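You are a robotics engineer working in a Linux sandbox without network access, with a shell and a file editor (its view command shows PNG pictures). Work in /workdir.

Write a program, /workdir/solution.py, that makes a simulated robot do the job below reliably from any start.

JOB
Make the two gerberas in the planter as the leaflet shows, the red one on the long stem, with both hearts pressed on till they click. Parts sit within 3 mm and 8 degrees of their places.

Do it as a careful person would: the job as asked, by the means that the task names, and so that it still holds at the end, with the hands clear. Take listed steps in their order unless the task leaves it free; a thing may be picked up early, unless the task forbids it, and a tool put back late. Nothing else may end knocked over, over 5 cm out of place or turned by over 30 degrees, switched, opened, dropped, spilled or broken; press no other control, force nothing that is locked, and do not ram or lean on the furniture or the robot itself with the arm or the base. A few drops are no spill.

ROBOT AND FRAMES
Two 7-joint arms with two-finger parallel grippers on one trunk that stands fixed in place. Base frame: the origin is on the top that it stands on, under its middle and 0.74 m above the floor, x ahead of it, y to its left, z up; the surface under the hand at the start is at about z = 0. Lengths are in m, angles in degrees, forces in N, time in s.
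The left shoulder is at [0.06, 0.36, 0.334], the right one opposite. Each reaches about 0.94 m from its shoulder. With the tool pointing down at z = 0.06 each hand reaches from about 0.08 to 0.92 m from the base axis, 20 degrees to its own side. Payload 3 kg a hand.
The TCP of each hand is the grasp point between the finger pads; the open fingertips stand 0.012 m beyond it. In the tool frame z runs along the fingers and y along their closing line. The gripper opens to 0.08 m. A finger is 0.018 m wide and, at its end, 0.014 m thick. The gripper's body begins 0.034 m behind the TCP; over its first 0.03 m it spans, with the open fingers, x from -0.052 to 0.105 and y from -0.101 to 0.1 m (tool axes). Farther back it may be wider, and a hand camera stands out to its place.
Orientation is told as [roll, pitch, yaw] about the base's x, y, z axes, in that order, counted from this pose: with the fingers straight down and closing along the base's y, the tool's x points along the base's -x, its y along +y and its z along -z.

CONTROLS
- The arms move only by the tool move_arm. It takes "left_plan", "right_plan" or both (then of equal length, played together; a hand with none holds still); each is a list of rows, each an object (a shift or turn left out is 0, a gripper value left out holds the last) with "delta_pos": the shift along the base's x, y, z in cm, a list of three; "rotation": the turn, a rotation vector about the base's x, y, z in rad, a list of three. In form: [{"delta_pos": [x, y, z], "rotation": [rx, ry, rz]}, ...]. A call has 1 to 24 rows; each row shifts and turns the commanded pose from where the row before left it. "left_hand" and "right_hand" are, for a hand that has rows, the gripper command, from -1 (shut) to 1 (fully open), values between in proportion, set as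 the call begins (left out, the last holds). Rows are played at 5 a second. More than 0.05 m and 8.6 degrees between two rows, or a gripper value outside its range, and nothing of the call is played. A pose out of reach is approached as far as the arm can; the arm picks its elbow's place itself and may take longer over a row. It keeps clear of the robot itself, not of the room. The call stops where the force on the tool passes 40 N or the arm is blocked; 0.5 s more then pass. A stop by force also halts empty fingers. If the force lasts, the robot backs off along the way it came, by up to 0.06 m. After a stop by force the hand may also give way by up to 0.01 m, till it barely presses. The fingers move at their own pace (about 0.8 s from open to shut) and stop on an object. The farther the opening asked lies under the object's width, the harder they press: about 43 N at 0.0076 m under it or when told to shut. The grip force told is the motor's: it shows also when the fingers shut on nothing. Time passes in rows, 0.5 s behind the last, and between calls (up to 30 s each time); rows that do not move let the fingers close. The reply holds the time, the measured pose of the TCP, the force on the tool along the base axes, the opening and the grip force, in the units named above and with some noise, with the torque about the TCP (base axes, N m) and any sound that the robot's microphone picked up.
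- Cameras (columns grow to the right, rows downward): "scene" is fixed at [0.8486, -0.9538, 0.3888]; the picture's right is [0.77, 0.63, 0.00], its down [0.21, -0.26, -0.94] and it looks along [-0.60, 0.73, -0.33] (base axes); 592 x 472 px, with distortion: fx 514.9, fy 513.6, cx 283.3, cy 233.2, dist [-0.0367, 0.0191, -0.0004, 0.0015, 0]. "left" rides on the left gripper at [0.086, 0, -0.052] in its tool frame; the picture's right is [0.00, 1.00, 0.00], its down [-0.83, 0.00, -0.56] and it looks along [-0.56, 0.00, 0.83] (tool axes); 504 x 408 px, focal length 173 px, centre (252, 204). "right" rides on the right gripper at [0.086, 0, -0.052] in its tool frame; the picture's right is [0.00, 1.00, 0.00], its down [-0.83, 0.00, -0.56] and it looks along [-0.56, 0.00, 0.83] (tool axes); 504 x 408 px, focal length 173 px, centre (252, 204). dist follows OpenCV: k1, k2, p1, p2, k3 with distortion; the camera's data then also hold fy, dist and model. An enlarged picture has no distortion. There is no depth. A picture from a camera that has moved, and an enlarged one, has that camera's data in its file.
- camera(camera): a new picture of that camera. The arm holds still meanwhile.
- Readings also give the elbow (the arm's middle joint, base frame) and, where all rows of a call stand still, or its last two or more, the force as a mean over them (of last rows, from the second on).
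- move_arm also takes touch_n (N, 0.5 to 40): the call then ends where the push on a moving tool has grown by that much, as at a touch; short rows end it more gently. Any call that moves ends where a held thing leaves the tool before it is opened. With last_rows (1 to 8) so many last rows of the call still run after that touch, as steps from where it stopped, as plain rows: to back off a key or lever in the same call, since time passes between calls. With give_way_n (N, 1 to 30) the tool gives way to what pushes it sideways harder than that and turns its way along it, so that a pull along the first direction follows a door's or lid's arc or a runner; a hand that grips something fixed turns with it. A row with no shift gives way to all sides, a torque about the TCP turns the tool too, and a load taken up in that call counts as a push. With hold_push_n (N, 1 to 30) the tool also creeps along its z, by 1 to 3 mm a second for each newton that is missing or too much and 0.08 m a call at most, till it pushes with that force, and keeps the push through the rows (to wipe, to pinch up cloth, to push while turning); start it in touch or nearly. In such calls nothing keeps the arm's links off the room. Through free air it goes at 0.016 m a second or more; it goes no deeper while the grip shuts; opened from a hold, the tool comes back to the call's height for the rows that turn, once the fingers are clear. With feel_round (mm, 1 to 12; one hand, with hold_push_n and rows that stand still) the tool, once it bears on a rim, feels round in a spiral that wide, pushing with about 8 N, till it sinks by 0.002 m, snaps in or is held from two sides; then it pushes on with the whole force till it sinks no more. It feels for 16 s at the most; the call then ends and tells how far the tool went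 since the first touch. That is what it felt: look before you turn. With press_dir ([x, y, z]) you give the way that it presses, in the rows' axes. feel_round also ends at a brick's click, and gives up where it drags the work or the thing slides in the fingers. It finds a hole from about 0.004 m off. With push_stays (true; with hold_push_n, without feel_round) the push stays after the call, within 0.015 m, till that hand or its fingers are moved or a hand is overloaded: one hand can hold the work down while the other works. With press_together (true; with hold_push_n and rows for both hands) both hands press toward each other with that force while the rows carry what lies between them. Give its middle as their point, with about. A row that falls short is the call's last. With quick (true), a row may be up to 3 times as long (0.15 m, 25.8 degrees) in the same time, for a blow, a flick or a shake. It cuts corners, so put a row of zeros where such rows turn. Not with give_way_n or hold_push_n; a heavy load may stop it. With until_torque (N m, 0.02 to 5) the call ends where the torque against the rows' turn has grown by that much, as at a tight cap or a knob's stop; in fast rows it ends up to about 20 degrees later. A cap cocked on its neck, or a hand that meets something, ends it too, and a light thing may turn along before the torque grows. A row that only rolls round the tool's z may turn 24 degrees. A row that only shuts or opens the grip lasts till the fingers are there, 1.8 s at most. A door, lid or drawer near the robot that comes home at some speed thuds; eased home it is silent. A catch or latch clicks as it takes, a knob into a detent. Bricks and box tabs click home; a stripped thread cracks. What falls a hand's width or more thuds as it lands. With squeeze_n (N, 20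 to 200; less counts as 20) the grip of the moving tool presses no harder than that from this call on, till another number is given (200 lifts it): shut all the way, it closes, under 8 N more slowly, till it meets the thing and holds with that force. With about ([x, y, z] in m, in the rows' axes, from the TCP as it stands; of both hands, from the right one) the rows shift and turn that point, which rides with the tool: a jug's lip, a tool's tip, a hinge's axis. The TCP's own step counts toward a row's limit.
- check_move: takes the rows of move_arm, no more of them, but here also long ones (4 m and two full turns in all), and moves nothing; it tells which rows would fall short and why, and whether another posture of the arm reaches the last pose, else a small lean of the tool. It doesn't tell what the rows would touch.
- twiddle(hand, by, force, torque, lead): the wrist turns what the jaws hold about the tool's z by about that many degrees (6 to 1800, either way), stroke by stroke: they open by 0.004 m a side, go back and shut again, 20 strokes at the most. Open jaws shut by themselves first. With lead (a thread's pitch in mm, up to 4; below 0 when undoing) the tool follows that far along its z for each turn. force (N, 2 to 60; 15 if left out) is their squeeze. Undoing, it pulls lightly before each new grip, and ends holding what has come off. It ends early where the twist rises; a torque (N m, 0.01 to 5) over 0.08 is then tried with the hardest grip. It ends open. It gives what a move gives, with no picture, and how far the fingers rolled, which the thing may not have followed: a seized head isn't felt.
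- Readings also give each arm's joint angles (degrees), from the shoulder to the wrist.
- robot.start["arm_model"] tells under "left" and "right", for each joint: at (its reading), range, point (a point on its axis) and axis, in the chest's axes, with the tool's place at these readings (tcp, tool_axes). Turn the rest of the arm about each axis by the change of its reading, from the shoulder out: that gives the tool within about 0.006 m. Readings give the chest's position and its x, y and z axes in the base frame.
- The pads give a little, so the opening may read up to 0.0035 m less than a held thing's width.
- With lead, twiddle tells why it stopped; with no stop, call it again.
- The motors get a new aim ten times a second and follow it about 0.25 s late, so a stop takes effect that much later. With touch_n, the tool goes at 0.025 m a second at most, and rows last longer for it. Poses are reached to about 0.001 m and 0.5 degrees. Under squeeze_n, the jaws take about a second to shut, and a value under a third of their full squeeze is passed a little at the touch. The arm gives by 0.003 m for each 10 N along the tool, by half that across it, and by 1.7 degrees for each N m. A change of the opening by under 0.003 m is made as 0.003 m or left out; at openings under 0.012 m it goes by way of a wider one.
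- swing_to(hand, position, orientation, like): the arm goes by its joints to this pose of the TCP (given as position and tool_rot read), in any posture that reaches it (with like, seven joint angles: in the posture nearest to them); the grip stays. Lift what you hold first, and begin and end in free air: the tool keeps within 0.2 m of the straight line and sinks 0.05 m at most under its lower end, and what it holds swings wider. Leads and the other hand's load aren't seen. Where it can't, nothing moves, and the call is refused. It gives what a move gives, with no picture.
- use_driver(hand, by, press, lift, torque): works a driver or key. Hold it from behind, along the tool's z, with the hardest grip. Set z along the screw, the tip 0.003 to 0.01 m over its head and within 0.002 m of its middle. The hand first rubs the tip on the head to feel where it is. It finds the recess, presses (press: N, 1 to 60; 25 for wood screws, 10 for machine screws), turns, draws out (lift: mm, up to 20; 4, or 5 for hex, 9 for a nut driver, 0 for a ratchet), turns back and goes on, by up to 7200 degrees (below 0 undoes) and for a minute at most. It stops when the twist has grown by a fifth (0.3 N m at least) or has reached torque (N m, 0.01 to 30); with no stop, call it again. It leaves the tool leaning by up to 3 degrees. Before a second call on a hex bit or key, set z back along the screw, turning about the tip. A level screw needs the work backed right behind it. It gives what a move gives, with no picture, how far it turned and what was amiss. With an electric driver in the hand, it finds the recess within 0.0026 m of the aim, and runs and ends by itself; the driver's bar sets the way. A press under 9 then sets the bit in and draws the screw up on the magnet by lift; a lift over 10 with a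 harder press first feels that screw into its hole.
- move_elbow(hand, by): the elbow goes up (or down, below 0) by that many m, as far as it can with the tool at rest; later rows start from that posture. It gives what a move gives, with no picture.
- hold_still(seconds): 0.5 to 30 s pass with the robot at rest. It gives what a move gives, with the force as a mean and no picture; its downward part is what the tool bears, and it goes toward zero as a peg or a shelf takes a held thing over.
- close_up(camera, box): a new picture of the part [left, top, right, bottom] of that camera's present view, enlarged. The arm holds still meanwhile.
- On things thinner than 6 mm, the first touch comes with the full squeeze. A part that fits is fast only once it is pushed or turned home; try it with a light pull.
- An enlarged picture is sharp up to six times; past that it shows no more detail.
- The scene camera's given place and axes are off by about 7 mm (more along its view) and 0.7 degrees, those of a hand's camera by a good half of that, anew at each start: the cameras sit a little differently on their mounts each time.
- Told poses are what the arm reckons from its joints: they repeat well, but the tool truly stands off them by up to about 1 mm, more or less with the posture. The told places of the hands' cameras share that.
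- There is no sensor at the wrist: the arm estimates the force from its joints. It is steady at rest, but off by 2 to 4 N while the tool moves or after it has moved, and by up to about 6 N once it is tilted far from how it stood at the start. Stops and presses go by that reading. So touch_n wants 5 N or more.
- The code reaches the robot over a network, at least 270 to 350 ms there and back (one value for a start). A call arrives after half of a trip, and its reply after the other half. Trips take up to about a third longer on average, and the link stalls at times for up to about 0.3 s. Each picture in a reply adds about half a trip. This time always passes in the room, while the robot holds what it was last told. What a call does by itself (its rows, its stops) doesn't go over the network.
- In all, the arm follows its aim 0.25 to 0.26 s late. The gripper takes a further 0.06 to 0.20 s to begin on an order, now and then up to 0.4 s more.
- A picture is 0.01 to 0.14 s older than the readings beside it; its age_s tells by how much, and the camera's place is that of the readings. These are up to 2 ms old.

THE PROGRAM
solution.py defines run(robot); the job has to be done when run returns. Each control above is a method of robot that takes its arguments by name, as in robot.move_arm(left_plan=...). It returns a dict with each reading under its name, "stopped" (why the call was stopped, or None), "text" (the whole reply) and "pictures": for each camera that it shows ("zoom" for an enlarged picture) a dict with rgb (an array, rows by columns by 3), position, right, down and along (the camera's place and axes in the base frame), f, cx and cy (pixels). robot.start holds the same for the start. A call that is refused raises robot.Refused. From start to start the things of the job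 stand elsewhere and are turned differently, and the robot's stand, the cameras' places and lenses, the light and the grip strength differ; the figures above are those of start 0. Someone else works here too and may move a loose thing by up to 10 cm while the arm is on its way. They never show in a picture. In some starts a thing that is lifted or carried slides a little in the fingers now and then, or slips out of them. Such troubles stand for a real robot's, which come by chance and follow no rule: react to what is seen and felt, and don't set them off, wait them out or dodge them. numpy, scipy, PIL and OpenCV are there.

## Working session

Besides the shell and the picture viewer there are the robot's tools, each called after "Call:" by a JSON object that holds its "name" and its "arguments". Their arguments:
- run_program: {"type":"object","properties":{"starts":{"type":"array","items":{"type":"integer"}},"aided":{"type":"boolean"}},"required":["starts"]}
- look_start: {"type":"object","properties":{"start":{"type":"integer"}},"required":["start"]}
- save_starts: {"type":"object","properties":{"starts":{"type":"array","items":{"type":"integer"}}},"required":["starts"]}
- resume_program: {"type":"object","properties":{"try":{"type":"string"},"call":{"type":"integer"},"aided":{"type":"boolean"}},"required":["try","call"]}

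Start 0 reads:
clock: 0.0
left_position: [0.4842, -0.0304, 0.262]
left_tool_rot: [0.0, 0.0, 0.0]
left_wrist_force: [0.0, 0.0, 0.0]
left_wrist_torque: [0.0, 0.0, 0.0]
left_width: 0.0801
left_grip_force: 0.0
left_joint angles: [39.5, 9.1, 3.2, 117.6, -0.6, 53.2, 43.1]
left_elbow: [0.1588, 0.2729, 0.6329]
right_position: [0.3109, -0.4364, 0.3536]
right_tool_rot: [-0.1, 0.1, 0.0]
right_wrist_force: [0.0, 0.0, 0.0]
right_wrist_torque: [0.0, 0.0, 0.0]
right_width: 0.0801
right_grip_force: 0.0
right_joint angles: [4.8, -59.2, -17.7, 160.5, -15.6, 78.0, -1.1]
right_elbow: [-0.1681, -0.4039, 0.5631]
chest position: [-0.0001, 0.0002, 0.3342]
chest axes: [[1.0, -0.0002, 0.0], [0.0002, 1.0, 0.0], [0.0, 0.0, 1.0]]
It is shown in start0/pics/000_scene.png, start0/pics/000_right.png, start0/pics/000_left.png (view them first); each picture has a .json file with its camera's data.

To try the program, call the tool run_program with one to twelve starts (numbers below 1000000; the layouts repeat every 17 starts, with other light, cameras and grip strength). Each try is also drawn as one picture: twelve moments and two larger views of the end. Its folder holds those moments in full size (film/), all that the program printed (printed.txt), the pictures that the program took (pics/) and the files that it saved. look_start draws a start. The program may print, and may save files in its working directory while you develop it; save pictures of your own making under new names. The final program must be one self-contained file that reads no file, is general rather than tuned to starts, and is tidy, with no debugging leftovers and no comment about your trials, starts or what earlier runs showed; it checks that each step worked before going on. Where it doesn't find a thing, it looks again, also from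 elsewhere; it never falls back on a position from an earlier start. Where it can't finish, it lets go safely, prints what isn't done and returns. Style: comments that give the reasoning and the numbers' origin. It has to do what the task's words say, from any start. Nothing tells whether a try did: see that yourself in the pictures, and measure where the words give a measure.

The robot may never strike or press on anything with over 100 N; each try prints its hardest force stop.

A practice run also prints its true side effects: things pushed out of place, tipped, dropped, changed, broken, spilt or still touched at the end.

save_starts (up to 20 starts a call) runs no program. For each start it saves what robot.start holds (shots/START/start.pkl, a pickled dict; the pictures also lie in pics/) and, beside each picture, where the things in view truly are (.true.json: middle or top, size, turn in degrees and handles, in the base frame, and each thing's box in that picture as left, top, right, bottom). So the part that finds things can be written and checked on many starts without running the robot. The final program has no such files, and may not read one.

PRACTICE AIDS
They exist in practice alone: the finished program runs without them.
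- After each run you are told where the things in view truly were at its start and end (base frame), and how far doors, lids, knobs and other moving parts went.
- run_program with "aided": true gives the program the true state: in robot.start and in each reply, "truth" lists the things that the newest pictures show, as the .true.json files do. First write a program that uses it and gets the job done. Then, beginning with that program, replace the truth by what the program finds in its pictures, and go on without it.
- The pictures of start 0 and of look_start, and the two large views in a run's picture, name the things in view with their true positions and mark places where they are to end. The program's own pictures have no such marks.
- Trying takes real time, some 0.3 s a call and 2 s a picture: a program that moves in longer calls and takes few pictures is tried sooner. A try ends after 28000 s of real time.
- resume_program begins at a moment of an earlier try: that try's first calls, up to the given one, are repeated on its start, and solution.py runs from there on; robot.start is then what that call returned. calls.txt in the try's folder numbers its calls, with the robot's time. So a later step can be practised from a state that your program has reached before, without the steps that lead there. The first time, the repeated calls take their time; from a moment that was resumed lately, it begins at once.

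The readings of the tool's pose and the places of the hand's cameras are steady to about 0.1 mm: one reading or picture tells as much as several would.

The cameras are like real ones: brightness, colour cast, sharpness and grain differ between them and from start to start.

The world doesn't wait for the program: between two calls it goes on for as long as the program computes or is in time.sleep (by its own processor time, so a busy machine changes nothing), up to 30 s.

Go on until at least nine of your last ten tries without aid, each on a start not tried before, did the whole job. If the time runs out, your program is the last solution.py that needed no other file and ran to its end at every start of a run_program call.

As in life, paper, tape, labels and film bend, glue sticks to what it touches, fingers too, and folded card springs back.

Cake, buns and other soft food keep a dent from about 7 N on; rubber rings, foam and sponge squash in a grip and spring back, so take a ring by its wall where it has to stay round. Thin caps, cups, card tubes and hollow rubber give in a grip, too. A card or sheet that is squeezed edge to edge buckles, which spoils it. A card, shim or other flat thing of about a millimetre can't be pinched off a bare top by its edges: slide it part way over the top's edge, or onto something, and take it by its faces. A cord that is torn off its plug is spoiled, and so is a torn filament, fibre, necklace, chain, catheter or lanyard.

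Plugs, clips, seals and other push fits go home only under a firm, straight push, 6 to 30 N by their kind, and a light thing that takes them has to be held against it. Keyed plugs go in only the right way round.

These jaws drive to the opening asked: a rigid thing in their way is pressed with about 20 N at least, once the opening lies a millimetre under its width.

```bash
cd /workdir; ls -laR . | head -60; cat start0/pics/*.json | head -150; nproc; free -g; python3 -c "import cv2, scipy, numpy; print(cv2.__version__, scipy.__version__, numpy.__version__)"
```

```text
.:
total 16
drwxr-xr-x  4 agent agent 4096 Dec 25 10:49 .
drwxr-xr-x 22 root  root  4096 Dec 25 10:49 ..
drwxr-xr-x  2 agent agent 4096 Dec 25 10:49 pics
drwxr-xr-x  3 agent agent 4096 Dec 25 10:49 start0

./pics:
total 8
drwxr-xr-x 2 agent agent 4096 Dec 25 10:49 .
drwxr-xr-x 4 agent agent 4096 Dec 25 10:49 ..

./start0:
total 12
drwxr-xr-x 3 agent agent 4096 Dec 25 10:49 .
drwxr-xr-x 4 agent agent 4096 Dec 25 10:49 ..
drwxr-xr-x 2 agent agent 4096 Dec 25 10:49 pics

./start0/pics:
total 976
drwxr-xr-x 2 agent agent   4096 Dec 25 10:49 .
drwxr-xr-x 3 agent agent   4096 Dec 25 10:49 ..
-rw-r--r-- 1 agent agent    197 Jan  1  1970 000_left.json
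-rw-r--r-- 1 agent agent 341998 Jan  1  1970 000_left.png
-rw-r--r-- 1 agent agent    196 Jan  1  1970 000_right.json
-rw-r--r-- 1 agent agent 280219 Jan  1  1970 000_right.png
-rw-r--r-- 1 agent agent    277 Jan  1  1970 000_scene.json
-rw-r--r-- 1 agent agent 350331 Jan  1  1970 000_scene.png
{"position": [0.3983, -0.0313, 0.3153], "right": [0.0014, 1.0, 0.0003], "down": [0.8273, -0.0013, 0.5619], "along": [0.5619, -0.0005, -0.8273], "f": 172.9, "cx": 252.0, "cy": 204.0, "age_s": 0.046}{"position": [0.2245, -0.4357, 0.405], "right": [0.0025, 1.0, -0.0008], "down": [0.8277, -0.0016, 0.5611], "along": [0.5611, -0.002, -0.8277], "f": 172.9, "cx": 252.0, "cy": 204.0, "age_s": 0.033}{"position": [0.8486, -0.9538, 0.3888], "right": [0.7734, 0.6339, 0.0], "down": [0.2097, -0.2559, -0.9437], "along": [-0.5982, 0.7299, -0.3308], "f": 514.9, "cx": 283.3, "cy": 233.2, "fy": 513.6, "dist": [-0.0367, 0.0191, -0.0004, 0.0015, 0], "model": "radial", "age_s": 0.028}2
               total        used        free      shared  buff/cache   available
Mem:               3           0           3           0           0           3
Swap:              0           0           0
4.12.0 1.16.1 2.3.5
```

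View /workdir/start0/pics/000_scene.png

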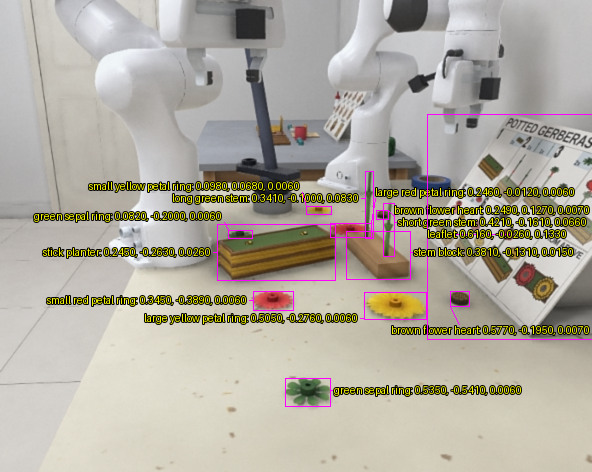

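View /workdir/start0/pics/000_right.png

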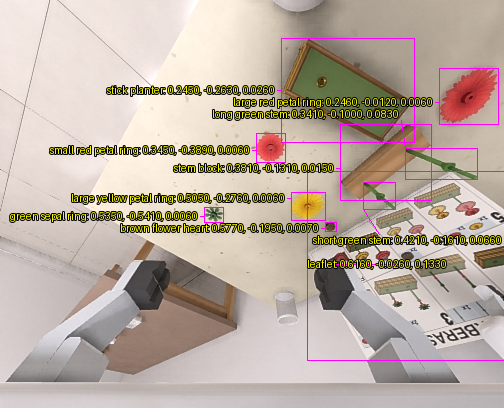

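View /workdir/start0/pics/000_left.png

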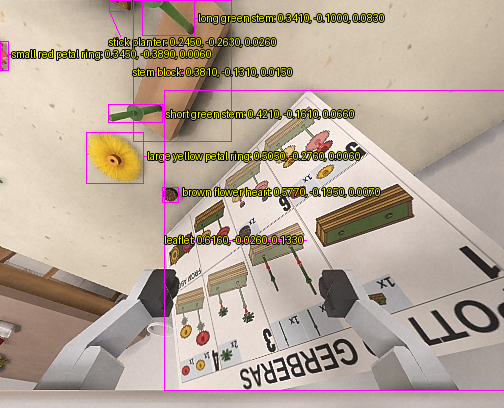

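Call:
{"name": "save_starts", "arguments": {"starts": [0,1,2,3,4,5,6,7,8,9,10,11,12,13,14,15,16]}}

```text
shots/0: start.pkl, pics/000_scene.true.json, pics/000_right.true.json, pics/000_left.true.json
shots/1: start.pkl, pics/000_scene.true.json, pics/000_right.true.json, pics/000_left.true.json
shots/2: start.pkl, pics/000_scene.true.json, pics/000_right.true.json, pics/000_left.true.json
shots/3: start.pkl, pics/000_scene.true.json, pics/000_right.true.json, pics/000_left.true.json
shots/4: start.pkl, pics/000_scene.true.json, pics/000_right.true.json, pics/000_left.true.json
shots/5: start.pkl, pics/000_scene.true.json, pics/000_right.true.json, pics/000_left.true.json
shots/6: start.pkl, pics/000_scene.true.json, pics/000_right.true.json, pics/000_left.true.json
shots/7: start.pkl, pics/000_scene.true.json, pics/000_right.true.json, pics/000_left.true.json
shots/8: start.pkl, pics/000_scene.true.json, pics/000_right.true.json, pics/000_left.true.json
shots/9: start.pkl, pics/000_scene.true.json, pics/000_right.true.json, pics/000_left.true.json
shots/10: start.pkl, pics/000_scene.true.json, pics/000_right.true.json, pics/000_left.true.json
shots/11: start.pkl, pics/000_scene.true.json, pics/000_right.true.json, pics/000_left.true.json
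shots/12: start.pkl, pics/000_scene.true.json, pics/000_right.true.json, pics/000_left.true.json
shots/13: start.pkl, pics/000_scene.true.json, pics/000_right.true.json, pics/000_left.true.json
shots/14: start.pkl, pics/000_scene.true.json, pics/000_right.true.json, pics/000_left.true.json
shots/15: start.pkl, pics/000_scene.true.json, pics/000_right.true.json, pics/000_left.true.json
shots/16: start.pkl, pics/000_scene.true.json, pics/000_right.true.json, pics/000_left.true.json
```

```bash
cd /workdir; ls shots/0 shots/0/pics; cat shots/0/pics/000_scene.true.json; echo; python3 -c "
import pickle
s=pickle.load(open('shots/0/start.pkl','rb'))
for k,v in s.items():
    if k=='pictures':
        for c,p in v.items(): print(c,{a:(b if a!='rgb' else b.shape) for a,b in p.items()})
    else: print(k, v)
"
```

```text
shots/0:
pics
start.pkl

shots/0/pics:
000_left.json
000_left.png
000_left.true.json
000_right.json
000_right.png
000_right.true.json
000_scene.json
000_scene.png
000_scene.true.json
{"time_s": 0.0, "things": [{"name": "stick planter", "centre": [0.245, -0.263, 0.026], "size": [0.214, 0.074, 0.052], "yaw": 68.0, "tilt": 0, "foot_top_z": [0.0, 0.052], "box": [217, 224, 335, 280]}, {"name": "long green stem", "centre": [0.341, -0.1, 0.083], "size": [0.017, 0.017, 0.166], "yaw": 53.0, "tilt": 0, "foot_top_z": [0.0, 0.166], "box": [365, 171, 373, 238]}, {"name": "green sepal ring", "centre": [0.082, -0.2, 0.006], "size": [0.053, 0.051, 0.011], "yaw": 174.0, "tilt": 0, "foot_top_z": [0.0, 0.011], "box": [228, 230, 252, 238]}, {"name": "large red petal ring", "centre": [0.246, -0.012, 0.006], "size": [0.091, 0.087, 0.011], "yaw": 173.0, "tilt": 0, "foot_top_z": [0.0, 0.011], "box": [330, 223, 371, 237]}, {"name": "small red petal ring", "centre": [0.345, -0.389, 0.006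], "size": [0.065, 0.061, 0.011], "yaw": -42.0, "tilt": 0, "foot_top_z": [0.0, 0.011], "box": [253, 291, 293, 310]}, {"name": "short green stem", "centre": [0.421, -0.161, 0.066], "size": [0.017, 0.017, 0.131], "yaw": 53.0, "tilt": 0, "foot_top_z": [0.0, 0.131], "box": [383, 203, 394, 256]}, {"name": "green sepal ring", "centre": [0.535, -0.541, 0.006], "size": [0.053, 0.051, 0.011], "yaw": 144.0, "tilt": 0, "foot_top_z": [0.0, 0.011], "box": [285, 378, 330, 406]}, {"name": "large yellow petal ring", "centre": [0.505, -0.276, 0.006], "size": [0.091, 0.087, 0.011], "yaw": 121.0, "tilt": 0, "foot_top_z": [0.0, 0.011], "box": [364, 292, 426, 319]}, {"name": "small yellow petal ring", "centre": [0.098, 0.068, 0.006], "size": [0.065, 0.061, 0.011], "yaw": 41.0, "tilt": 0, "foot_top_z": [0.0, 0.011], "box": [306, 206, 331, 214]}, {"name": "brown flower heart", "centre": [0.249, 0.127, 0.007], "size": [0.028, 0.028, 0.014], "yaw": 31.0, "tilt": 0, "foot_top_z": [0.0, 0.015], "box": [376, 210, 388, 219]}, {"name": "brown flower heart", "centre": [0.577, -0.195, 0.007], "size": [0.028, 0.028, 0.014], "yaw": -92.0, "tilt": 0, "foot_top_z": [0.0, 0.015], "box": [450, 291, 469, 306]}, {"name": "leaflet", "centre": [0.616, -0.026, 0.133], "size": [0.42, 0.193, 0.265], "yaw": -45.0, "tilt": 0, "foot_top_z": [0.0, 0.265], "box": [427, 114, 595, 339]}, {"name": "stem block", "centre": [0.381, -0.131, 0.015], "size": [0.17, 0.06, 0.03], "yaw": -37.0, "tilt": 0, "foot_top_z": [0.0, 0.03], "box": [346, 231, 410, 279]}]}
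stopped None
text clock: 0.0
left_position: [0.4842, -0.0304, 0.262]
left_tool_rot: [0.0, 0.0, 0.0]
left_wrist_force: [0.0, 0.0, 0.0]
left_wrist_torque: [0.0, 0.0, 0.0]
left_width: 0.0801
left_grip_force: 0.0
left_joint angles: [39.5, 9.1, 3.2, 117.6, -0.6, 53.2, 43.1]
left_elbow: [0.1588, 0.2729, 0.6329]
right_position: [0.3109, -0.4364, 0.3536]
right_tool_rot: [-0.1, 0.1, 0.0]
right_wrist_force: [0.0, 0.0, 0.0]
right_wrist_torque: [0.0, 0.0, 0.0]
right_width: 0.0801
right_grip_force: 0.0
right_joint angles: [4.8, -59.2, -17.7, 160.5, -15.6, 78.0, -1.1]
right_elbow: [-0.1681, -0.4039, 0.5631]
chest position: [-0.0001, 0.0002, 0.3342]
chest axes: [[1.0, -0.0002, 0.0], [0.0002, 1.0, 0.0], [0.0, 0.0, 1.0]]
clock 0.0
left_position [0.4842, -0.0304, 0.262]
left_tool_rot [0.0, 0.0, 0.0]
left_wrist_force [0.0, 0.0, 0.0]
left_wrist_torque [0.0, 0.0, 0.0]
left_width 0.0801
left_grip_force 0.0
left_joint angles [39.5, 9.1, 3.2, 117.6, -0.6, 53.2, 43.1]
left_elbow [0.1588, 0.2729, 0.6329]
right_position [0.3109, -0.4364, 0.3536]
right_tool_rot [-0.1, 0.1, 0.0]
right_wrist_force [0.0, 0.0, 0.0]
right_wrist_torque [0.0, 0.0, 0.0]
right_width 0.0801
right_grip_force 0.0
right_joint angles [4.8, -59.2, -17.7, 160.5, -15.6, 78.0, -1.1]
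right_elbow [-0.1681, -0.4039, 0.5631]
chest position [-0.0001, 0.0002, 0.3342]
chest axes [[1.0, -0.0002, 0.0], [0.0002, 1.0, 0.0], [0.0, 0.0, 1.0]]
scene {'position': array([ 0.8486, -0.9538,  0.3888]), 'right': array([0.7734, 0.6339, 0.    ]), 'down': array([ 0.2097, -0.2559, -0.9437]), 'along': array([-0.5982,  0.7299, -0.3308]), 'f': 514.9, 'cx': 283.3, 'cy': 233.2, 'fy': 513.6, 'dist': array([-0.0367,  0.0191, -0.0004,  0.0015,  0.    ]), 'model': 'radial', 'age_s': 0.028, 'rgb': (472, 592, 3)}
right {'position': array([ 0.2245, -0.4357,  0.405 ]), 'right': array([ 2.5e-03,  1.0e+00, -8.0e-04]), 'down': array([ 0.8277, -0.0016,  0.5611]), 'along': array([ 0.5611, -0.002 , -0.8277]), 'f': 172.9, 'cx': 252.0, 'cy': 204.0, 'age_s': 0.033, 'rgb': (408, 504, 3)}
left {'position': array([ 0.3983, -0.0313,  0.3153]), 'right': array([1.4e-03, 1.0e+00, 3.0e-04]), 'down': array([ 0.8273, -0.0013,  0.5619]), 'along': array([ 5.619e-01, -5.000e-04, -8.273e-01]), 'f': 172.9, 'cx': 252.0, 'cy': 204.0, 'age_s': 0.046, 'rgb': (408, 504, 3)}
arm_model {'left': {'at': [39.51, 9.13, 3.18, 117.64, -0.6, 53.25, 43.06], 'range': [[-164.0, 164.0], [-99.0, 99.0], [-164.0, 164.0], [6.0, 174.0], [-164.0, 164.0], [-33.0, 179.0], [-209.0, 119.0]], 'point': [[0.06, 0.36, 0.0], [0.06, 0.36, 0.0], [0.0987, 0.3281, 0.312], [0.1585, 0.2728, 0.299], [0.4201, 0.0298, 0.1352], [0.4201, 0.0298, 0.1352], [0.4844, -0.0302, 0.0282]], 'axis': [[0.0, 0.0, -1.0], [0.6363, 0.7715, 0.0], [-0.1224, 0.101, -0.9873], [0.6776, 0.7354, -0.0088], [-0.5856, 0.5467, 0.5985], [0.6822, 0.7312, -0.0004], [0.0004, 0.0002, 1.0]], 'slides': [False, False, False, False, False, False, False], 'tcp': [0.4844, -0.0302, -0.0718], 'tool_axes': [[-1.0, -0.0008, 0.0004], [-0.0008, 1.0, -0.0002], [-0.0004, -0.0002, -1.0]]}, 'right':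 {'at': [4.82, -59.22, -17.73, 160.49, -15.59, 78.01, -1.11], 'range': [[-164.0, 164.0], [-99.0, 99.0], [-164.0, 164.0], [6.0, 174.0], [-164.0, 164.0], [-33.0, 179.0], [-209.0, 119.0]], 'point': [[0.06, -0.36, 0.0], [0.06, -0.36, 0.0], [-0.2105, -0.3828, 0.1618], [-0.1683, -0.4045, 0.2293], [0.2233, -0.4344, 0.2267], [0.2233, -0.4344, 0.2267], [0.3111, -0.4363, 0.1196]], 'axis': [[0.0, 0.0, 1.0], [-0.0839, 0.9965, 0.0], [-0.8561, -0.0721, 0.5118], [0.0754, 0.9622, 0.2617], [0.9777, -0.0197, -0.2091], [0.0199, 0.9998, -0.0011], [-0.0015, -0.0011, -1.0]], 'slides': [False, False, False, False, False, False, False], 'tcp': [0.311, -0.4364, 0.0196], 'tool_axes': [[-1.0, 0.0006, 0.0015], [0.0006, 1.0, -0.0011], [-0.0015, -0.0011, -1.0]]}}
```

```bash
cd /workdir; cat > lay.py <<'E'
import json,pickle,numpy as np, cv2
ims=[]
for s in range(17):
    T={}
    for c in ['scene','left','right']:
        for t in json.load(open(f'shots/{s}/pics/000_{c}.true.json'))['things']:
            T[(t['name'],tuple(t['centre']))]=t
    st=pickle.load(open(f'shots/{s}/start.pkl','rb'))
    print('---',s,st['left_position'],st['left_tool_rot'],st['right_position'],st['right_tool_rot'],st['chest position'],st['pictures']['scene']['position'],st['pictures']['scene']['along'], st['pictures']['left']['f'])
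    for k in sorted(T): print('  ',k[0],k[1],T[k]['size'],T[k]['yaw'])
    ims.append(st['pictures']['scene']['rgb'][:,:,::-1])
ims.append(ims[0]*0)
for i in range(3):
    g=np.vstack([np.hstack(ims[i*6+j*3:i*6+j*3+3]) for j in range(2)])
    cv2.imwrite(f'g{i}.png',g)
E
python3 lay.py
```

```text
--- 0 [0.4842, -0.0304, 0.262] [0.0, 0.0, 0.0] [0.3109, -0.4364, 0.3536] [-0.1, 0.1, 0.0] [-0.0001, 0.0002, 0.3342] [ 0.8486 -0.9538  0.3888] [-0.5982  0.7299 -0.3308] 172.9
   brown flower heart (0.249, 0.127, 0.007) [0.028, 0.028, 0.014] 31.0
   brown flower heart (0.577, -0.195, 0.007) [0.028, 0.028, 0.014] -92.0
   green sepal ring (0.082, -0.2, 0.006) [0.053, 0.051, 0.011] 174.0
   green sepal ring (0.535, -0.541, 0.006) [0.053, 0.051, 0.011] 144.0
   large red petal ring (0.246, -0.012, 0.006) [0.091, 0.087, 0.011] 173.0
   large yellow petal ring (0.505, -0.276, 0.006) [0.091, 0.087, 0.011] 121.0
   leaflet (0.616, -0.026, 0.133) [0.42, 0.193, 0.265] -45.0
   long green stem (0.341, -0.1, 0.083) [0.017, 0.017, 0.166] 53.0
   short green stem (0.421, -0.161, 0.066) [0.017, 0.017, 0.131] 53.0
   small red petal ring (0.345, -0.389, 0.006) [0.065, 0.061, 0.011] -42.0
   small yellow petal ring (0.098, 0.068, 0.006) [0.065, 0.061, 0.011] 41.0
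   stem block (0.381, -0.131, 0.015) [0.17, 0.06, 0.03] -37.0
   stick planter (0.245, -0.263, 0.026) [0.214, 0.074, 0.052] 68.0
--- 1 [0.4852, -0.0125, 0.3532] [0.0, -0.2, -0.2] [0.3877, -0.4861, 0.3613] [0.0, 0.0, 0.0] [0.0, 0.0002, 0.334] [ 0.7365 -0.9419  0.4162] [-0.4769  0.8221 -0.311 ] 172.9
   brown flower heart (0.09, -0.057, 0.007) [0.028, 0.028, 0.014] -49.0
   brown flower heart (0.411, -0.374, 0.007) [0.028, 0.028, 0.014] -77.0
   green sepal ring (0.059, -0.176, 0.006) [0.053, 0.051, 0.011] -52.0
   green sepal ring (0.316, -0.346, 0.006) [0.053, 0.051, 0.011] 84.0
   large red petal ring (0.204, -0.013, 0.006) [0.091, 0.087, 0.011] -97.0
   large yellow petal ring (0.508, -0.299, 0.006) [0.091, 0.087, 0.011] 127.0
   leaflet (0.628, -0.032, 0.133) [0.42, 0.193, 0.265] -41.0
   long green stem (0.368, -0.049, 0.083) [0.017, 0.017, 0.166] 45.0
   short green stem (0.438, -0.12, 0.066) [0.017, 0.017, 0.131] 45.0
   small red petal ring (0.525, -0.165, 0.006) [0.065, 0.061, 0.011] -43.0
   small yellow petal ring (0.199, 0.157, 0.006) [0.065, 0.061, 0.011] -64.0
   stem block (0.403, -0.085, 0.015) [0.17, 0.06, 0.03] -45.0
   stick planter (0.274, -0.184, 0.026) [0.214, 0.074, 0.052] 42.0
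--- 2 [0.4227, 0.487, 0.3654] [-0.1, 0.1, 0.1] [0.6122, 0.0722, 0.2989] [0.0, 0.0, 0.0] [-0.0002, -0.0, 0.334] [0.377  1.3038 0.604 ] [-0.0057 -0.9221 -0.3869] 172.9
   brown flower heart (0.105, 0.062, 0.007) [0.028, 0.028, 0.014] 60.0
   brown flower heart (0.443, 0.073, 0.007) [0.028, 0.028, 0.014] 144.0
   green sepal ring (0.175, 0.116, 0.006) [0.053, 0.051, 0.011] 123.0
   green sepal ring (0.48, 0.381, 0.006) [0.053, 0.051, 0.011] -70.0
   large red petal ring (0.185, 0.287, 0.006) [0.091, 0.087, 0.011] 88.0
   large yellow petal ring (0.277, -0.021, 0.006) [0.091, 0.087, 0.011] -144.0
   leaflet (0.582, -0.028, 0.133) [0.42, 0.193, 0.265] -135.0
   long green stem (0.409, 0.134, 0.083) [0.017, 0.017, 0.166] -45.0
   short green stem (0.338, 0.063, 0.066) [0.017, 0.017, 0.131] -45.0
   small red petal ring (0.313, -0.168, 0.006) [0.065, 0.061, 0.011] -173.0
   small yellow petal ring (0.589, 0.248, 0.006) [0.065, 0.061, 0.011] 134.0
   stem block (0.373, 0.099, 0.015) [0.17, 0.06, 0.03] -135.0
   stick planter (0.337, 0.206, 0.026) [0.214, 0.074, 0.052] -145.0
--- 3 [0.5538, -0.0822, 0.3364] [0.0, 0.0, 0.0] [0.4397, -0.4685, 0.2904] [-0.1, 0.1, 0.2] [-0.0001, -0.0, 0.3341] [-0.9752 -0.3134  0.6433] [ 0.9235  0.0504 -0.3803] 172.9
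   brown flower heart (0.385, -0.268, 0.007) [0.028, 0.028, 0.014] 94.0
   brown flower heart (0.449, -0.012, 0.007) [0.028, 0.028, 0.014] 17.0
   green sepal ring (0.011, -0.188, 0.006) [0.053, 0.051, 0.011] 35.0
   green sepal ring (0.456, -0.504, 0.006) [0.053, 0.051, 0.011] -61.0
   large red petal ring (0.31, 0.158, 0.006) [0.091, 0.087, 0.011] 151.0
   large yellow petal ring (0.541, -0.173, 0.006) [0.091, 0.087, 0.011] -54.0
   leaflet (0.606, 0.029, 0.133) [0.42, 0.193, 0.265] -42.0
   long green stem (0.338, -0.055, 0.083) [0.017, 0.017, 0.166] 48.0
   short green stem (0.412, -0.122, 0.066) [0.017, 0.017, 0.131] 48.0
   small red petal ring (0.466, -0.285, 0.006) [0.065, 0.061, 0.011] 140.0
   small yellow petal ring (0.077, 0.116, 0.006) [0.065, 0.061, 0.011] 34.0
   stem block (0.375, -0.089, 0.015) [0.17, 0.06, 0.03] -42.0
   stick planter (0.22, -0.165, 0.026) [0.214, 0.074, 0.052] 72.0
--- 4 [0.437, 0.5033, 0.3274] [-0.1, 0.0, 0.1] [0.6078, 0.0833, 0.3194] [0.1, 0.0, 0.0] [0.0001, -0.0001, 0.334] [0.6564 1.0703 0.4462] [-0.344  -0.8618 -0.3727] 172.9
   brown flower heart (0.152, 0.208, 0.007) [0.028, 0.028, 0.014] -57.0
   brown flower heart (0.404, 0.257, 0.007) [0.028, 0.028, 0.014] -96.0
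   green sepal ring (0.127, 0.067, 0.006) [0.053, 0.051, 0.011] -36.0
   green sepal ring (0.343, 0.392, 0.006) [0.053, 0.051, 0.011] -34.0
   large red petal ring (0.532, 0.303, 0.006) [0.091, 0.087, 0.011] -162.0
   large yellow petal ring (0.285, -0.032, 0.006) [0.091, 0.087, 0.011] -46.0
   leaflet (0.586, 0.01, 0.133) [0.42, 0.193, 0.265] -131.0
   long green stem (0.433, 0.125, 0.083) [0.017, 0.017, 0.166] -46.0
   short green stem (0.36, 0.056, 0.066) [0.017, 0.017, 0.131] -46.0
   small red petal ring (0.202, -0.219, 0.006) [0.065, 0.061, 0.011] -152.0
   small yellow petal ring (0.652, 0.422, 0.006) [0.065, 0.061, 0.011] -52.0
   stem block (0.397, 0.091, 0.015) [0.17, 0.06, 0.03] -136.0
   stick planter (0.273, 0.178, 0.026) [0.214, 0.074, 0.052] -128.0
--- 5 [0.485, -0.0143, 0.3521] [0.0, 0.0, 0.0] [0.4011, -0.5013, 0.3132] [-0.1, 0.0, 0.2] [0.0, -0.0, 0.3339] [-0.5744  0.1538  0.56  ] [ 0.8359 -0.3391 -0.4315] 172.9
   brown flower heart (0.085, 0.016, 0.007) [0.028, 0.028, 0.014] -164.0
   brown flower heart (0.477, -0.206, 0.007) [0.028, 0.028, 0.014] 111.0
   green sepal ring (0.063, -0.226, 0.006) [0.053, 0.051, 0.011] -173.0
   green sepal ring (0.344, -0.386, 0.006) [0.053, 0.051, 0.011] 138.0
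   large red petal ring (0.225, -0.024, 0.006) [0.091, 0.087, 0.011] 129.0
   large yellow petal ring (0.61, -0.256, 0.006) [0.091, 0.087, 0.011] -123.0
   leaflet (0.596, 0.008, 0.133) [0.42, 0.193, 0.265] -45.0
   long green stem (0.349, -0.09, 0.083) [0.017, 0.017, 0.166] 23.0
   short green stem (0.388, -0.182, 0.066) [0.017, 0.017, 0.131] 23.0
   small red petal ring (0.489, -0.402, 0.006) [0.065, 0.061, 0.011] -55.0
   small yellow petal ring (0.29, 0.22, 0.006) [0.065, 0.061, 0.011] -169.0
   stem block (0.368, -0.136, 0.015) [0.17, 0.06, 0.03] -67.0
   stick planter (0.238, -0.271, 0.026) [0.214, 0.074, 0.052] 91.0
--- 6 [0.5547, 0.2568, 0.2736] [0.0, 0.0, 0.0] [0.5528, -0.2893, 0.2768] [0.0, 0.0, 0.0] [-0.0, -0.0001, 0.334] [-0.0991  0.0156  0.8825] [ 0.3945  0.1012 -0.9133] 172.9
   brown flower heart (0.119, 0.228, 0.007) [0.028, 0.028, 0.014] -49.0
   brown flower heart (0.199, -0.25, 0.007) [0.028, 0.028, 0.014] 85.0
   green sepal ring (0.245, -0.044, 0.006) [0.053, 0.051, 0.011] -161.0
   green sepal ring (0.431, 0.079, 0.006) [0.053, 0.051, 0.011] 108.0
   large red petal ring (0.344, 0.482, 0.006) [0.091, 0.087, 0.011] 13.0
   large yellow petal ring (0.405, -0.017, 0.006) [0.091, 0.087, 0.011] -175.0
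   leaflet (0.664, 0.119, 0.133) [0.42, 0.193, 0.265] -91.0
   long green stem (0.379, 0.311, 0.083) [0.017, 0.017, 0.166] 17.0
   pen pot (0.69, -0.398, 0.049) [0.08, 0.08, 0.098] -76.0
   short green stem (0.408, 0.215, 0.066) [0.017, 0.017, 0.131] 17.0
   small red petal ring (0.353, -0.175, 0.006) [0.065, 0.061, 0.011] -68.0
   small yellow petal ring (0.272, 0.214, 0.006) [0.065, 0.061, 0.011] 127.0
   stem block (0.393, 0.263, 0.015) [0.17, 0.06, 0.03] -73.0
   stick planter (0.178, 0.099, 0.026) [0.214, 0.074, 0.052] -9.0
--- 7 [0.53, -0.0203, 0.312] [0.1, 0.1, 0.0] [0.4595, -0.5104, 0.3662] [0.0, 0.0, 0.1] [-0.0, 0.0001, 0.3342] [ 0.5246 -1.1195  0.3918] [-0.256   0.9057 -0.3378] 172.9
   brown flower heart (0.116, 0.115, 0.007) [0.028, 0.028, 0.014] 91.0
   brown flower heart (0.462, -0.261, 0.007) [0.028, 0.028, 0.014] 121.0
   green sepal ring (0.306, 0.066, 0.006) [0.053, 0.051, 0.011] 151.0
   green sepal ring (0.442, -0.045, 0.006) [0.053, 0.051, 0.011] 179.0
   large red petal ring (0.24, -0.014, 0.006) [0.091, 0.087, 0.011] 130.0
   large yellow petal ring (0.537, -0.53, 0.006) [0.091, 0.087, 0.011] -95.0
   leaflet (0.556, 0.079, 0.133) [0.42, 0.193, 0.265] -48.0
   long green stem (0.337, -0.077, 0.083) [0.017, 0.017, 0.166] 38.0
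   short green stem (0.398, -0.156, 0.066) [0.017, 0.017, 0.131] 38.0
   small red petal ring (0.397, -0.421, 0.006) [0.065, 0.061, 0.011] 133.0
   small yellow petal ring (0.136, -0.108, 0.006) [0.065, 0.061, 0.011] 18.0
   stem block (0.368, -0.116, 0.015) [0.17, 0.06, 0.03] -52.0
   stick planter (0.264, -0.294, 0.026) [0.214, 0.074, 0.052] -112.0
--- 8 [0.5721, -0.0685, 0.2878] [0.1, 0.0, 0.0] [0.3648, -0.4865, 0.2861] [0.0, 0.0, -0.1] [-0.0001, 0.0003, 0.334] [ 0.5672 -1.3611  0.5079] [-0.1819  0.9182 -0.3519] 172.9
   brown flower heart (0.095, 0.067, 0.007) [0.028, 0.028, 0.014] -94.0
   brown flower heart (0.411, -0.557, 0.007) [0.028, 0.028, 0.014] 90.0
   green sepal ring (0.139, -0.195, 0.006) [0.053, 0.051, 0.011] -92.0
   green sepal ring (0.601, -0.374, 0.006) [0.053, 0.051, 0.011] -179.0
   large red petal ring (0.296, 0.036, 0.006) [0.091, 0.087, 0.011] -151.0
   large yellow petal ring (0.516, -0.24, 0.006) [0.091, 0.087, 0.011] -161.0
   leaflet (0.577, 0.069, 0.133) [0.42, 0.193, 0.265] -47.0
   long green stem (0.4, -0.045, 0.083) [0.017, 0.017, 0.166] 50.0
   short green stem (0.477, -0.109, 0.066) [0.017, 0.017, 0.131] 50.0
   small red petal ring (0.458, -0.387, 0.006) [0.065, 0.061, 0.011] -110.0
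   small yellow petal ring (0.231, -0.127, 0.006) [0.065, 0.061, 0.011] -33.0
   stem block (0.439, -0.077, 0.015) [0.17, 0.06, 0.03] -40.0
   stick planter (0.318, -0.226, 0.026) [0.214, 0.074, 0.052] 45.0
--- 9 [0.5354, -0.087, 0.2951] [0.1, -0.1, 0.0] [0.3746, -0.5577, 0.2697] [0.0, -0.1, 0.0] [-0.0001, 0.0001, 0.3339] [ 0.504  -1.4328  0.443 ] [-0.163   0.9552 -0.2469] 172.9
   brown flower heart (0.258, 0.054, 0.007) [0.028, 0.028, 0.014] -92.0
   brown flower heart (0.325, -0.293, 0.007) [0.028, 0.028, 0.014] 93.0
   green sepal ring (0.1, -0.148, 0.006) [0.053, 0.051, 0.011] -98.0
   green sepal ring (0.421, -0.338, 0.006) [0.053, 0.051, 0.011] -118.0
   large red petal ring (0.168, -0.008, 0.006) [0.091, 0.087, 0.011] -157.0
   large yellow petal ring (0.338, -0.453, 0.006) [0.091, 0.087, 0.011] 177.0
   leaflet (0.511, 0.052, 0.133) [0.42, 0.193, 0.265] -38.0
   long green stem (0.341, -0.059, 0.083) [0.017, 0.017, 0.166] 44.0
   short green stem (0.411, -0.13, 0.066) [0.017, 0.017, 0.131] 44.0
   small red petal ring (0.557, -0.326, 0.006) [0.065, 0.061, 0.011] 162.0
   small yellow petal ring (0.166, 0.197, 0.006) [0.065, 0.061, 0.011] -171.0
   stem block (0.376, -0.094, 0.015) [0.17, 0.06, 0.03] -46.0
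   stick planter (0.251, -0.226, 0.026) [0.214, 0.074, 0.052] -147.0
--- 10 [0.4827, -0.0501, 0.3596] [-0.1, 0.0, 0.0] [0.3574, -0.4069, 0.3084] [0.0, 0.0, 0.0] [0.0, 0.0001, 0.3339] [ 0.951  -1.2914  0.4778] [-0.4785  0.8314 -0.2823] 172.9
   brown flower heart (0.153, -0.067, 0.007) [0.028, 0.028, 0.014] -14.0
   brown flower heart (0.646, -0.406, 0.007) [0.028, 0.028, 0.014] -35.0
   green sepal ring (0.131, 0.061, 0.006) [0.053, 0.051, 0.011] -116.0
   green sepal ring (0.495, -0.502, 0.006) [0.053, 0.051, 0.011] 28.0
   large red petal ring (0.3, 0.072, 0.006) [0.091, 0.087, 0.011] 66.0
   large yellow petal ring (0.534, -0.184, 0.006) [0.091, 0.087, 0.011] -36.0
   leaflet (0.627, 0.021, 0.133) [0.42, 0.193, 0.265] -43.0
   long green stem (0.365, -0.058, 0.083) [0.017, 0.017, 0.166] 58.0
   short green stem (0.45, -0.111, 0.066) [0.017, 0.017, 0.131] 58.0
   small red petal ring (0.255, -0.277, 0.006) [0.065, 0.061, 0.011] 146.0
   small yellow petal ring (0.187, 0.168, 0.006) [0.065, 0.061, 0.011] 171.0
   stem block (0.408, -0.084, 0.015) [0.17, 0.06, 0.03] -32.0
   stick planter (0.326, -0.204, 0.026) [0.214, 0.074, 0.052] -47.0
--- 11 [0.6373, -0.0575, 0.2704] [0.0, 0.0, 0.0] [0.3516, -0.3755, 0.3499] [0.0, 0.0, 0.0] [0.0001, 0.0001, 0.3342] [ 0.2632 -1.0872  0.4863] [ 0.1376  0.904  -0.4047] 172.9
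   brown flower heart (0.345, 0.064, 0.007) [0.028, 0.028, 0.014] 22.0
   brown flower heart (0.5, -0.42, 0.007) [0.028, 0.028, 0.014] 4.0
   green sepal ring (0.13, -0.074, 0.006) [0.053, 0.051, 0.011] -73.0
   green sepal ring (0.564, -0.347, 0.006) [0.053, 0.051, 0.011] -102.0
   large red petal ring (0.19, 0.042, 0.006) [0.091, 0.087, 0.011] 139.0
   large yellow petal ring (0.589, -0.496, 0.006) [0.091, 0.087, 0.011] 49.0
   leaflet (0.602, 0.017, 0.133) [0.42, 0.193, 0.265] -48.0
   long green stem (0.34, -0.107, 0.083) [0.017, 0.017, 0.166] 56.0
   short green stem (0.423, -0.163, 0.066) [0.017, 0.017, 0.131] 56.0
   small red petal ring (0.54, -0.18, 0.006) [0.065, 0.061, 0.011] 129.0
   small yellow petal ring (0.056, 0.12, 0.006) [0.065, 0.061, 0.011] 38.0
   stem block (0.381, -0.135, 0.015) [0.17, 0.06, 0.03] -34.0
   stick planter (0.248, -0.26, 0.026) [0.214, 0.074, 0.052] 121.0
--- 12 [0.4584, 0.4914, 0.2975] [0.0, 0.0, 0.0] [0.5569, 0.0565, 0.3013] [0.0, 0.0, 0.0] [-0.0, 0.0002, 0.3339] [-0.5776  0.0241  0.5168] [ 0.8828  0.1755 -0.4357] 172.9
   brown flower heart (0.139, 0.083, 0.007) [0.028, 0.028, 0.014] -12.0
   brown flower heart (0.493, 0.187, 0.007) [0.028, 0.028, 0.014] -145.0
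   green sepal ring (0.084, 0.144, 0.006) [0.053, 0.051, 0.011] -155.0
   green sepal ring (0.66, 0.385, 0.006) [0.053, 0.051, 0.011] -51.0
   large red petal ring (0.432, 0.302, 0.006) [0.091, 0.087, 0.011] -59.0
   large yellow petal ring (0.273, -0.023, 0.006) [0.091, 0.087, 0.011] -122.0
   leaflet (0.597, -0.041, 0.133) [0.42, 0.193, 0.265] -133.0
   long green stem (0.475, 0.077, 0.083) [0.017, 0.017, 0.166] -61.0
   short green stem (0.388, 0.028, 0.066) [0.017, 0.017, 0.131] -61.0
   small red petal ring (0.068, -0.095, 0.006) [0.065, 0.061, 0.011] -115.0
   small yellow petal ring (0.571, 0.267, 0.006) [0.065, 0.061, 0.011] -120.0
   stem block (0.432, 0.053, 0.015) [0.17, 0.06, 0.03] -151.0
   stick planter (0.257, 0.232, 0.026) [0.214, 0.074, 0.052] -7.0
--- 13 [0.5256, -0.0072, 0.3328] [-0.1, 0.0, 0.2] [0.4051, -0.4553, 0.2735] [0.0, 0.0, 0.0] [0.0, 0.0001, 0.3341] [ 0.5751 -1.0817  0.3834] [-0.2384  0.9187 -0.3148] 172.9
   brown flower heart (0.074, -0.073, 0.007) [0.028, 0.028, 0.014] 117.0
   brown flower heart (0.423, -0.416, 0.007) [0.028, 0.028, 0.014] 99.0
   green sepal ring (0.154, 0.183, 0.006) [0.053, 0.051, 0.011] -92.0
   green sepal ring (0.556, -0.428, 0.006) [0.053, 0.051, 0.011] 85.0
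   large red petal ring (0.214, 0.014, 0.006) [0.091, 0.087, 0.011] -130.0
   large yellow petal ring (0.562, -0.207, 0.006) [0.091, 0.087, 0.011] 43.0
   leaflet (0.61, 0.043, 0.133) [0.42, 0.193, 0.265] -46.0
   long green stem (0.382, -0.064, 0.083) [0.017, 0.017, 0.166] 45.0
   short green stem (0.454, -0.134, 0.066) [0.017, 0.017, 0.131] 45.0
   small red petal ring (0.659, -0.292, 0.006) [0.065, 0.061, 0.011] -69.0
   small yellow petal ring (0.106, -0.188, 0.006) [0.065, 0.061, 0.011] 68.0
   stem block (0.418, -0.099, 0.015) [0.17, 0.06, 0.03] -45.0
   stick planter (0.316, -0.239, 0.026) [0.214, 0.074, 0.052] 93.0
--- 14 [0.549, -0.1095, 0.3452] [0.1, 0.0, 0.0] [0.334, -0.4503, 0.3428] [0.0, 0.0, 0.0] [-0.0001, -0.0001, 0.334] [ 0.7341 -1.1134  0.3935] [-0.3883  0.8733 -0.2943] 172.9
   brown flower heart (0.169, 0.103, 0.007) [0.028, 0.028, 0.014] 119.0
   brown flower heart (0.552, -0.443, 0.007) [0.028, 0.028, 0.014] -90.0
   green sepal ring (0.171, -0.039, 0.006) [0.053, 0.051, 0.011] -104.0
   green sepal ring (0.386, -0.402, 0.006) [0.053, 0.051, 0.011] 109.0
   large red petal ring (0.307, 0.05, 0.006) [0.091, 0.087, 0.011] 143.0
   large yellow petal ring (0.541, -0.319, 0.006) [0.091, 0.087, 0.011] 16.0
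   leaflet (0.568, 0.06, 0.133) [0.42, 0.193, 0.265] -41.0
   long green stem (0.391, -0.02, 0.083) [0.017, 0.017, 0.166] 29.0
   short green stem (0.439, -0.108, 0.066) [0.017, 0.017, 0.131] 29.0
   small red petal ring (0.706, -0.363, 0.006) [0.065, 0.061, 0.011] 23.0
   small yellow petal ring (0.297, 0.208, 0.006) [0.065, 0.061, 0.011] 47.0
   stem block (0.415, -0.064, 0.015) [0.17, 0.06, 0.03] -61.0
   stick planter (0.245, -0.203, 0.026) [0.214, 0.074, 0.052] 37.0
--- 15 [0.5181, -0.0941, 0.3543] [0.0, 0.0, 0.0] [0.6946, -0.3599, 0.2416] [0.0, -0.1, 0.1] [-0.0001, 0.0001, 0.3339] [ 0.8121 -0.8933  0.5334] [-0.5789  0.644  -0.5002] 172.9
   brown flower heart (0.156, -0.009, 0.007) [0.028, 0.028, 0.014] -106.0
   brown flower heart (0.536, -0.528, 0.007) [0.028, 0.028, 0.014] 20.0
   green sepal ring (0.104, -0.133, 0.006) [0.053, 0.051, 0.011] -164.0
   green sepal ring (0.408, -0.481, 0.006) [0.053, 0.051, 0.011] 47.0
   large red petal ring (0.228, 0.045, 0.006) [0.091, 0.087, 0.011] -57.0
   large yellow petal ring (0.564, -0.205, 0.006) [0.091, 0.087, 0.011] -101.0
   leaflet (0.598, 0.021, 0.133) [0.42, 0.193, 0.265] -44.0
   long green stem (0.382, -0.03, 0.083) [0.017, 0.017, 0.166] 22.0
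   pen pot (0.981, -0.288, 0.049) [0.08, 0.08, 0.098] -31.0
   short green stem (0.419, -0.123, 0.066) [0.017, 0.017, 0.131] 22.0
   small red petal ring (0.411, -0.342, 0.006) [0.065, 0.061, 0.011] -141.0
   small yellow petal ring (0.093, 0.103, 0.006) [0.065, 0.061, 0.011] -38.0
   stem block (0.4, -0.077, 0.015) [0.17, 0.06, 0.03] -68.0
   stick planter (0.237, -0.229, 0.026) [0.214, 0.074, 0.052] 56.0
--- 16 [0.4312, 0.5153, 0.3447] [0.0, -0.1, 0.0] [0.5226, 0.0057, 0.3198] [0.1, -0.1, -0.1] [0.0001, 0.0001, 0.3341] [0.6233 0.981  0.4039] [-0.3536 -0.8747 -0.3314] 172.9
   brown flower heart (0.09, -0.064, 0.007) [0.028, 0.028, 0.014] 136.0
   brown flower heart (0.447, 0.251, 0.007) [0.028, 0.028, 0.014] -11.0
   green sepal ring (0.06, 0.149, 0.006) [0.053, 0.051, 0.011] -134.0
   green sepal ring (0.166, 0.209, 0.006) [0.053, 0.051, 0.011] 74.0
   large red petal ring (0.38, 0.356, 0.006) [0.091, 0.087, 0.011] 54.0
   large yellow petal ring (0.17, 0.037, 0.006) [0.091, 0.087, 0.011] 44.0
   leaflet (0.59, 0.002, 0.133) [0.42, 0.193, 0.265] -141.0
   long green stem (0.398, 0.118, 0.083) [0.017, 0.017, 0.166] -45.0
   short green stem (0.327, 0.047, 0.066) [0.017, 0.017, 0.131] -45.0
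   small red petal ring (0.201, -0.199, 0.006) [0.065, 0.061, 0.011] -91.0
   small yellow petal ring (0.54, 0.311, 0.006) [0.065, 0.061, 0.011] 87.0
   stem block (0.362, 0.083, 0.015) [0.17, 0.06, 0.03] -135.0
   stick planter (0.281, 0.282, 0.026) [0.214, 0.074, 0.052] 141.0
```

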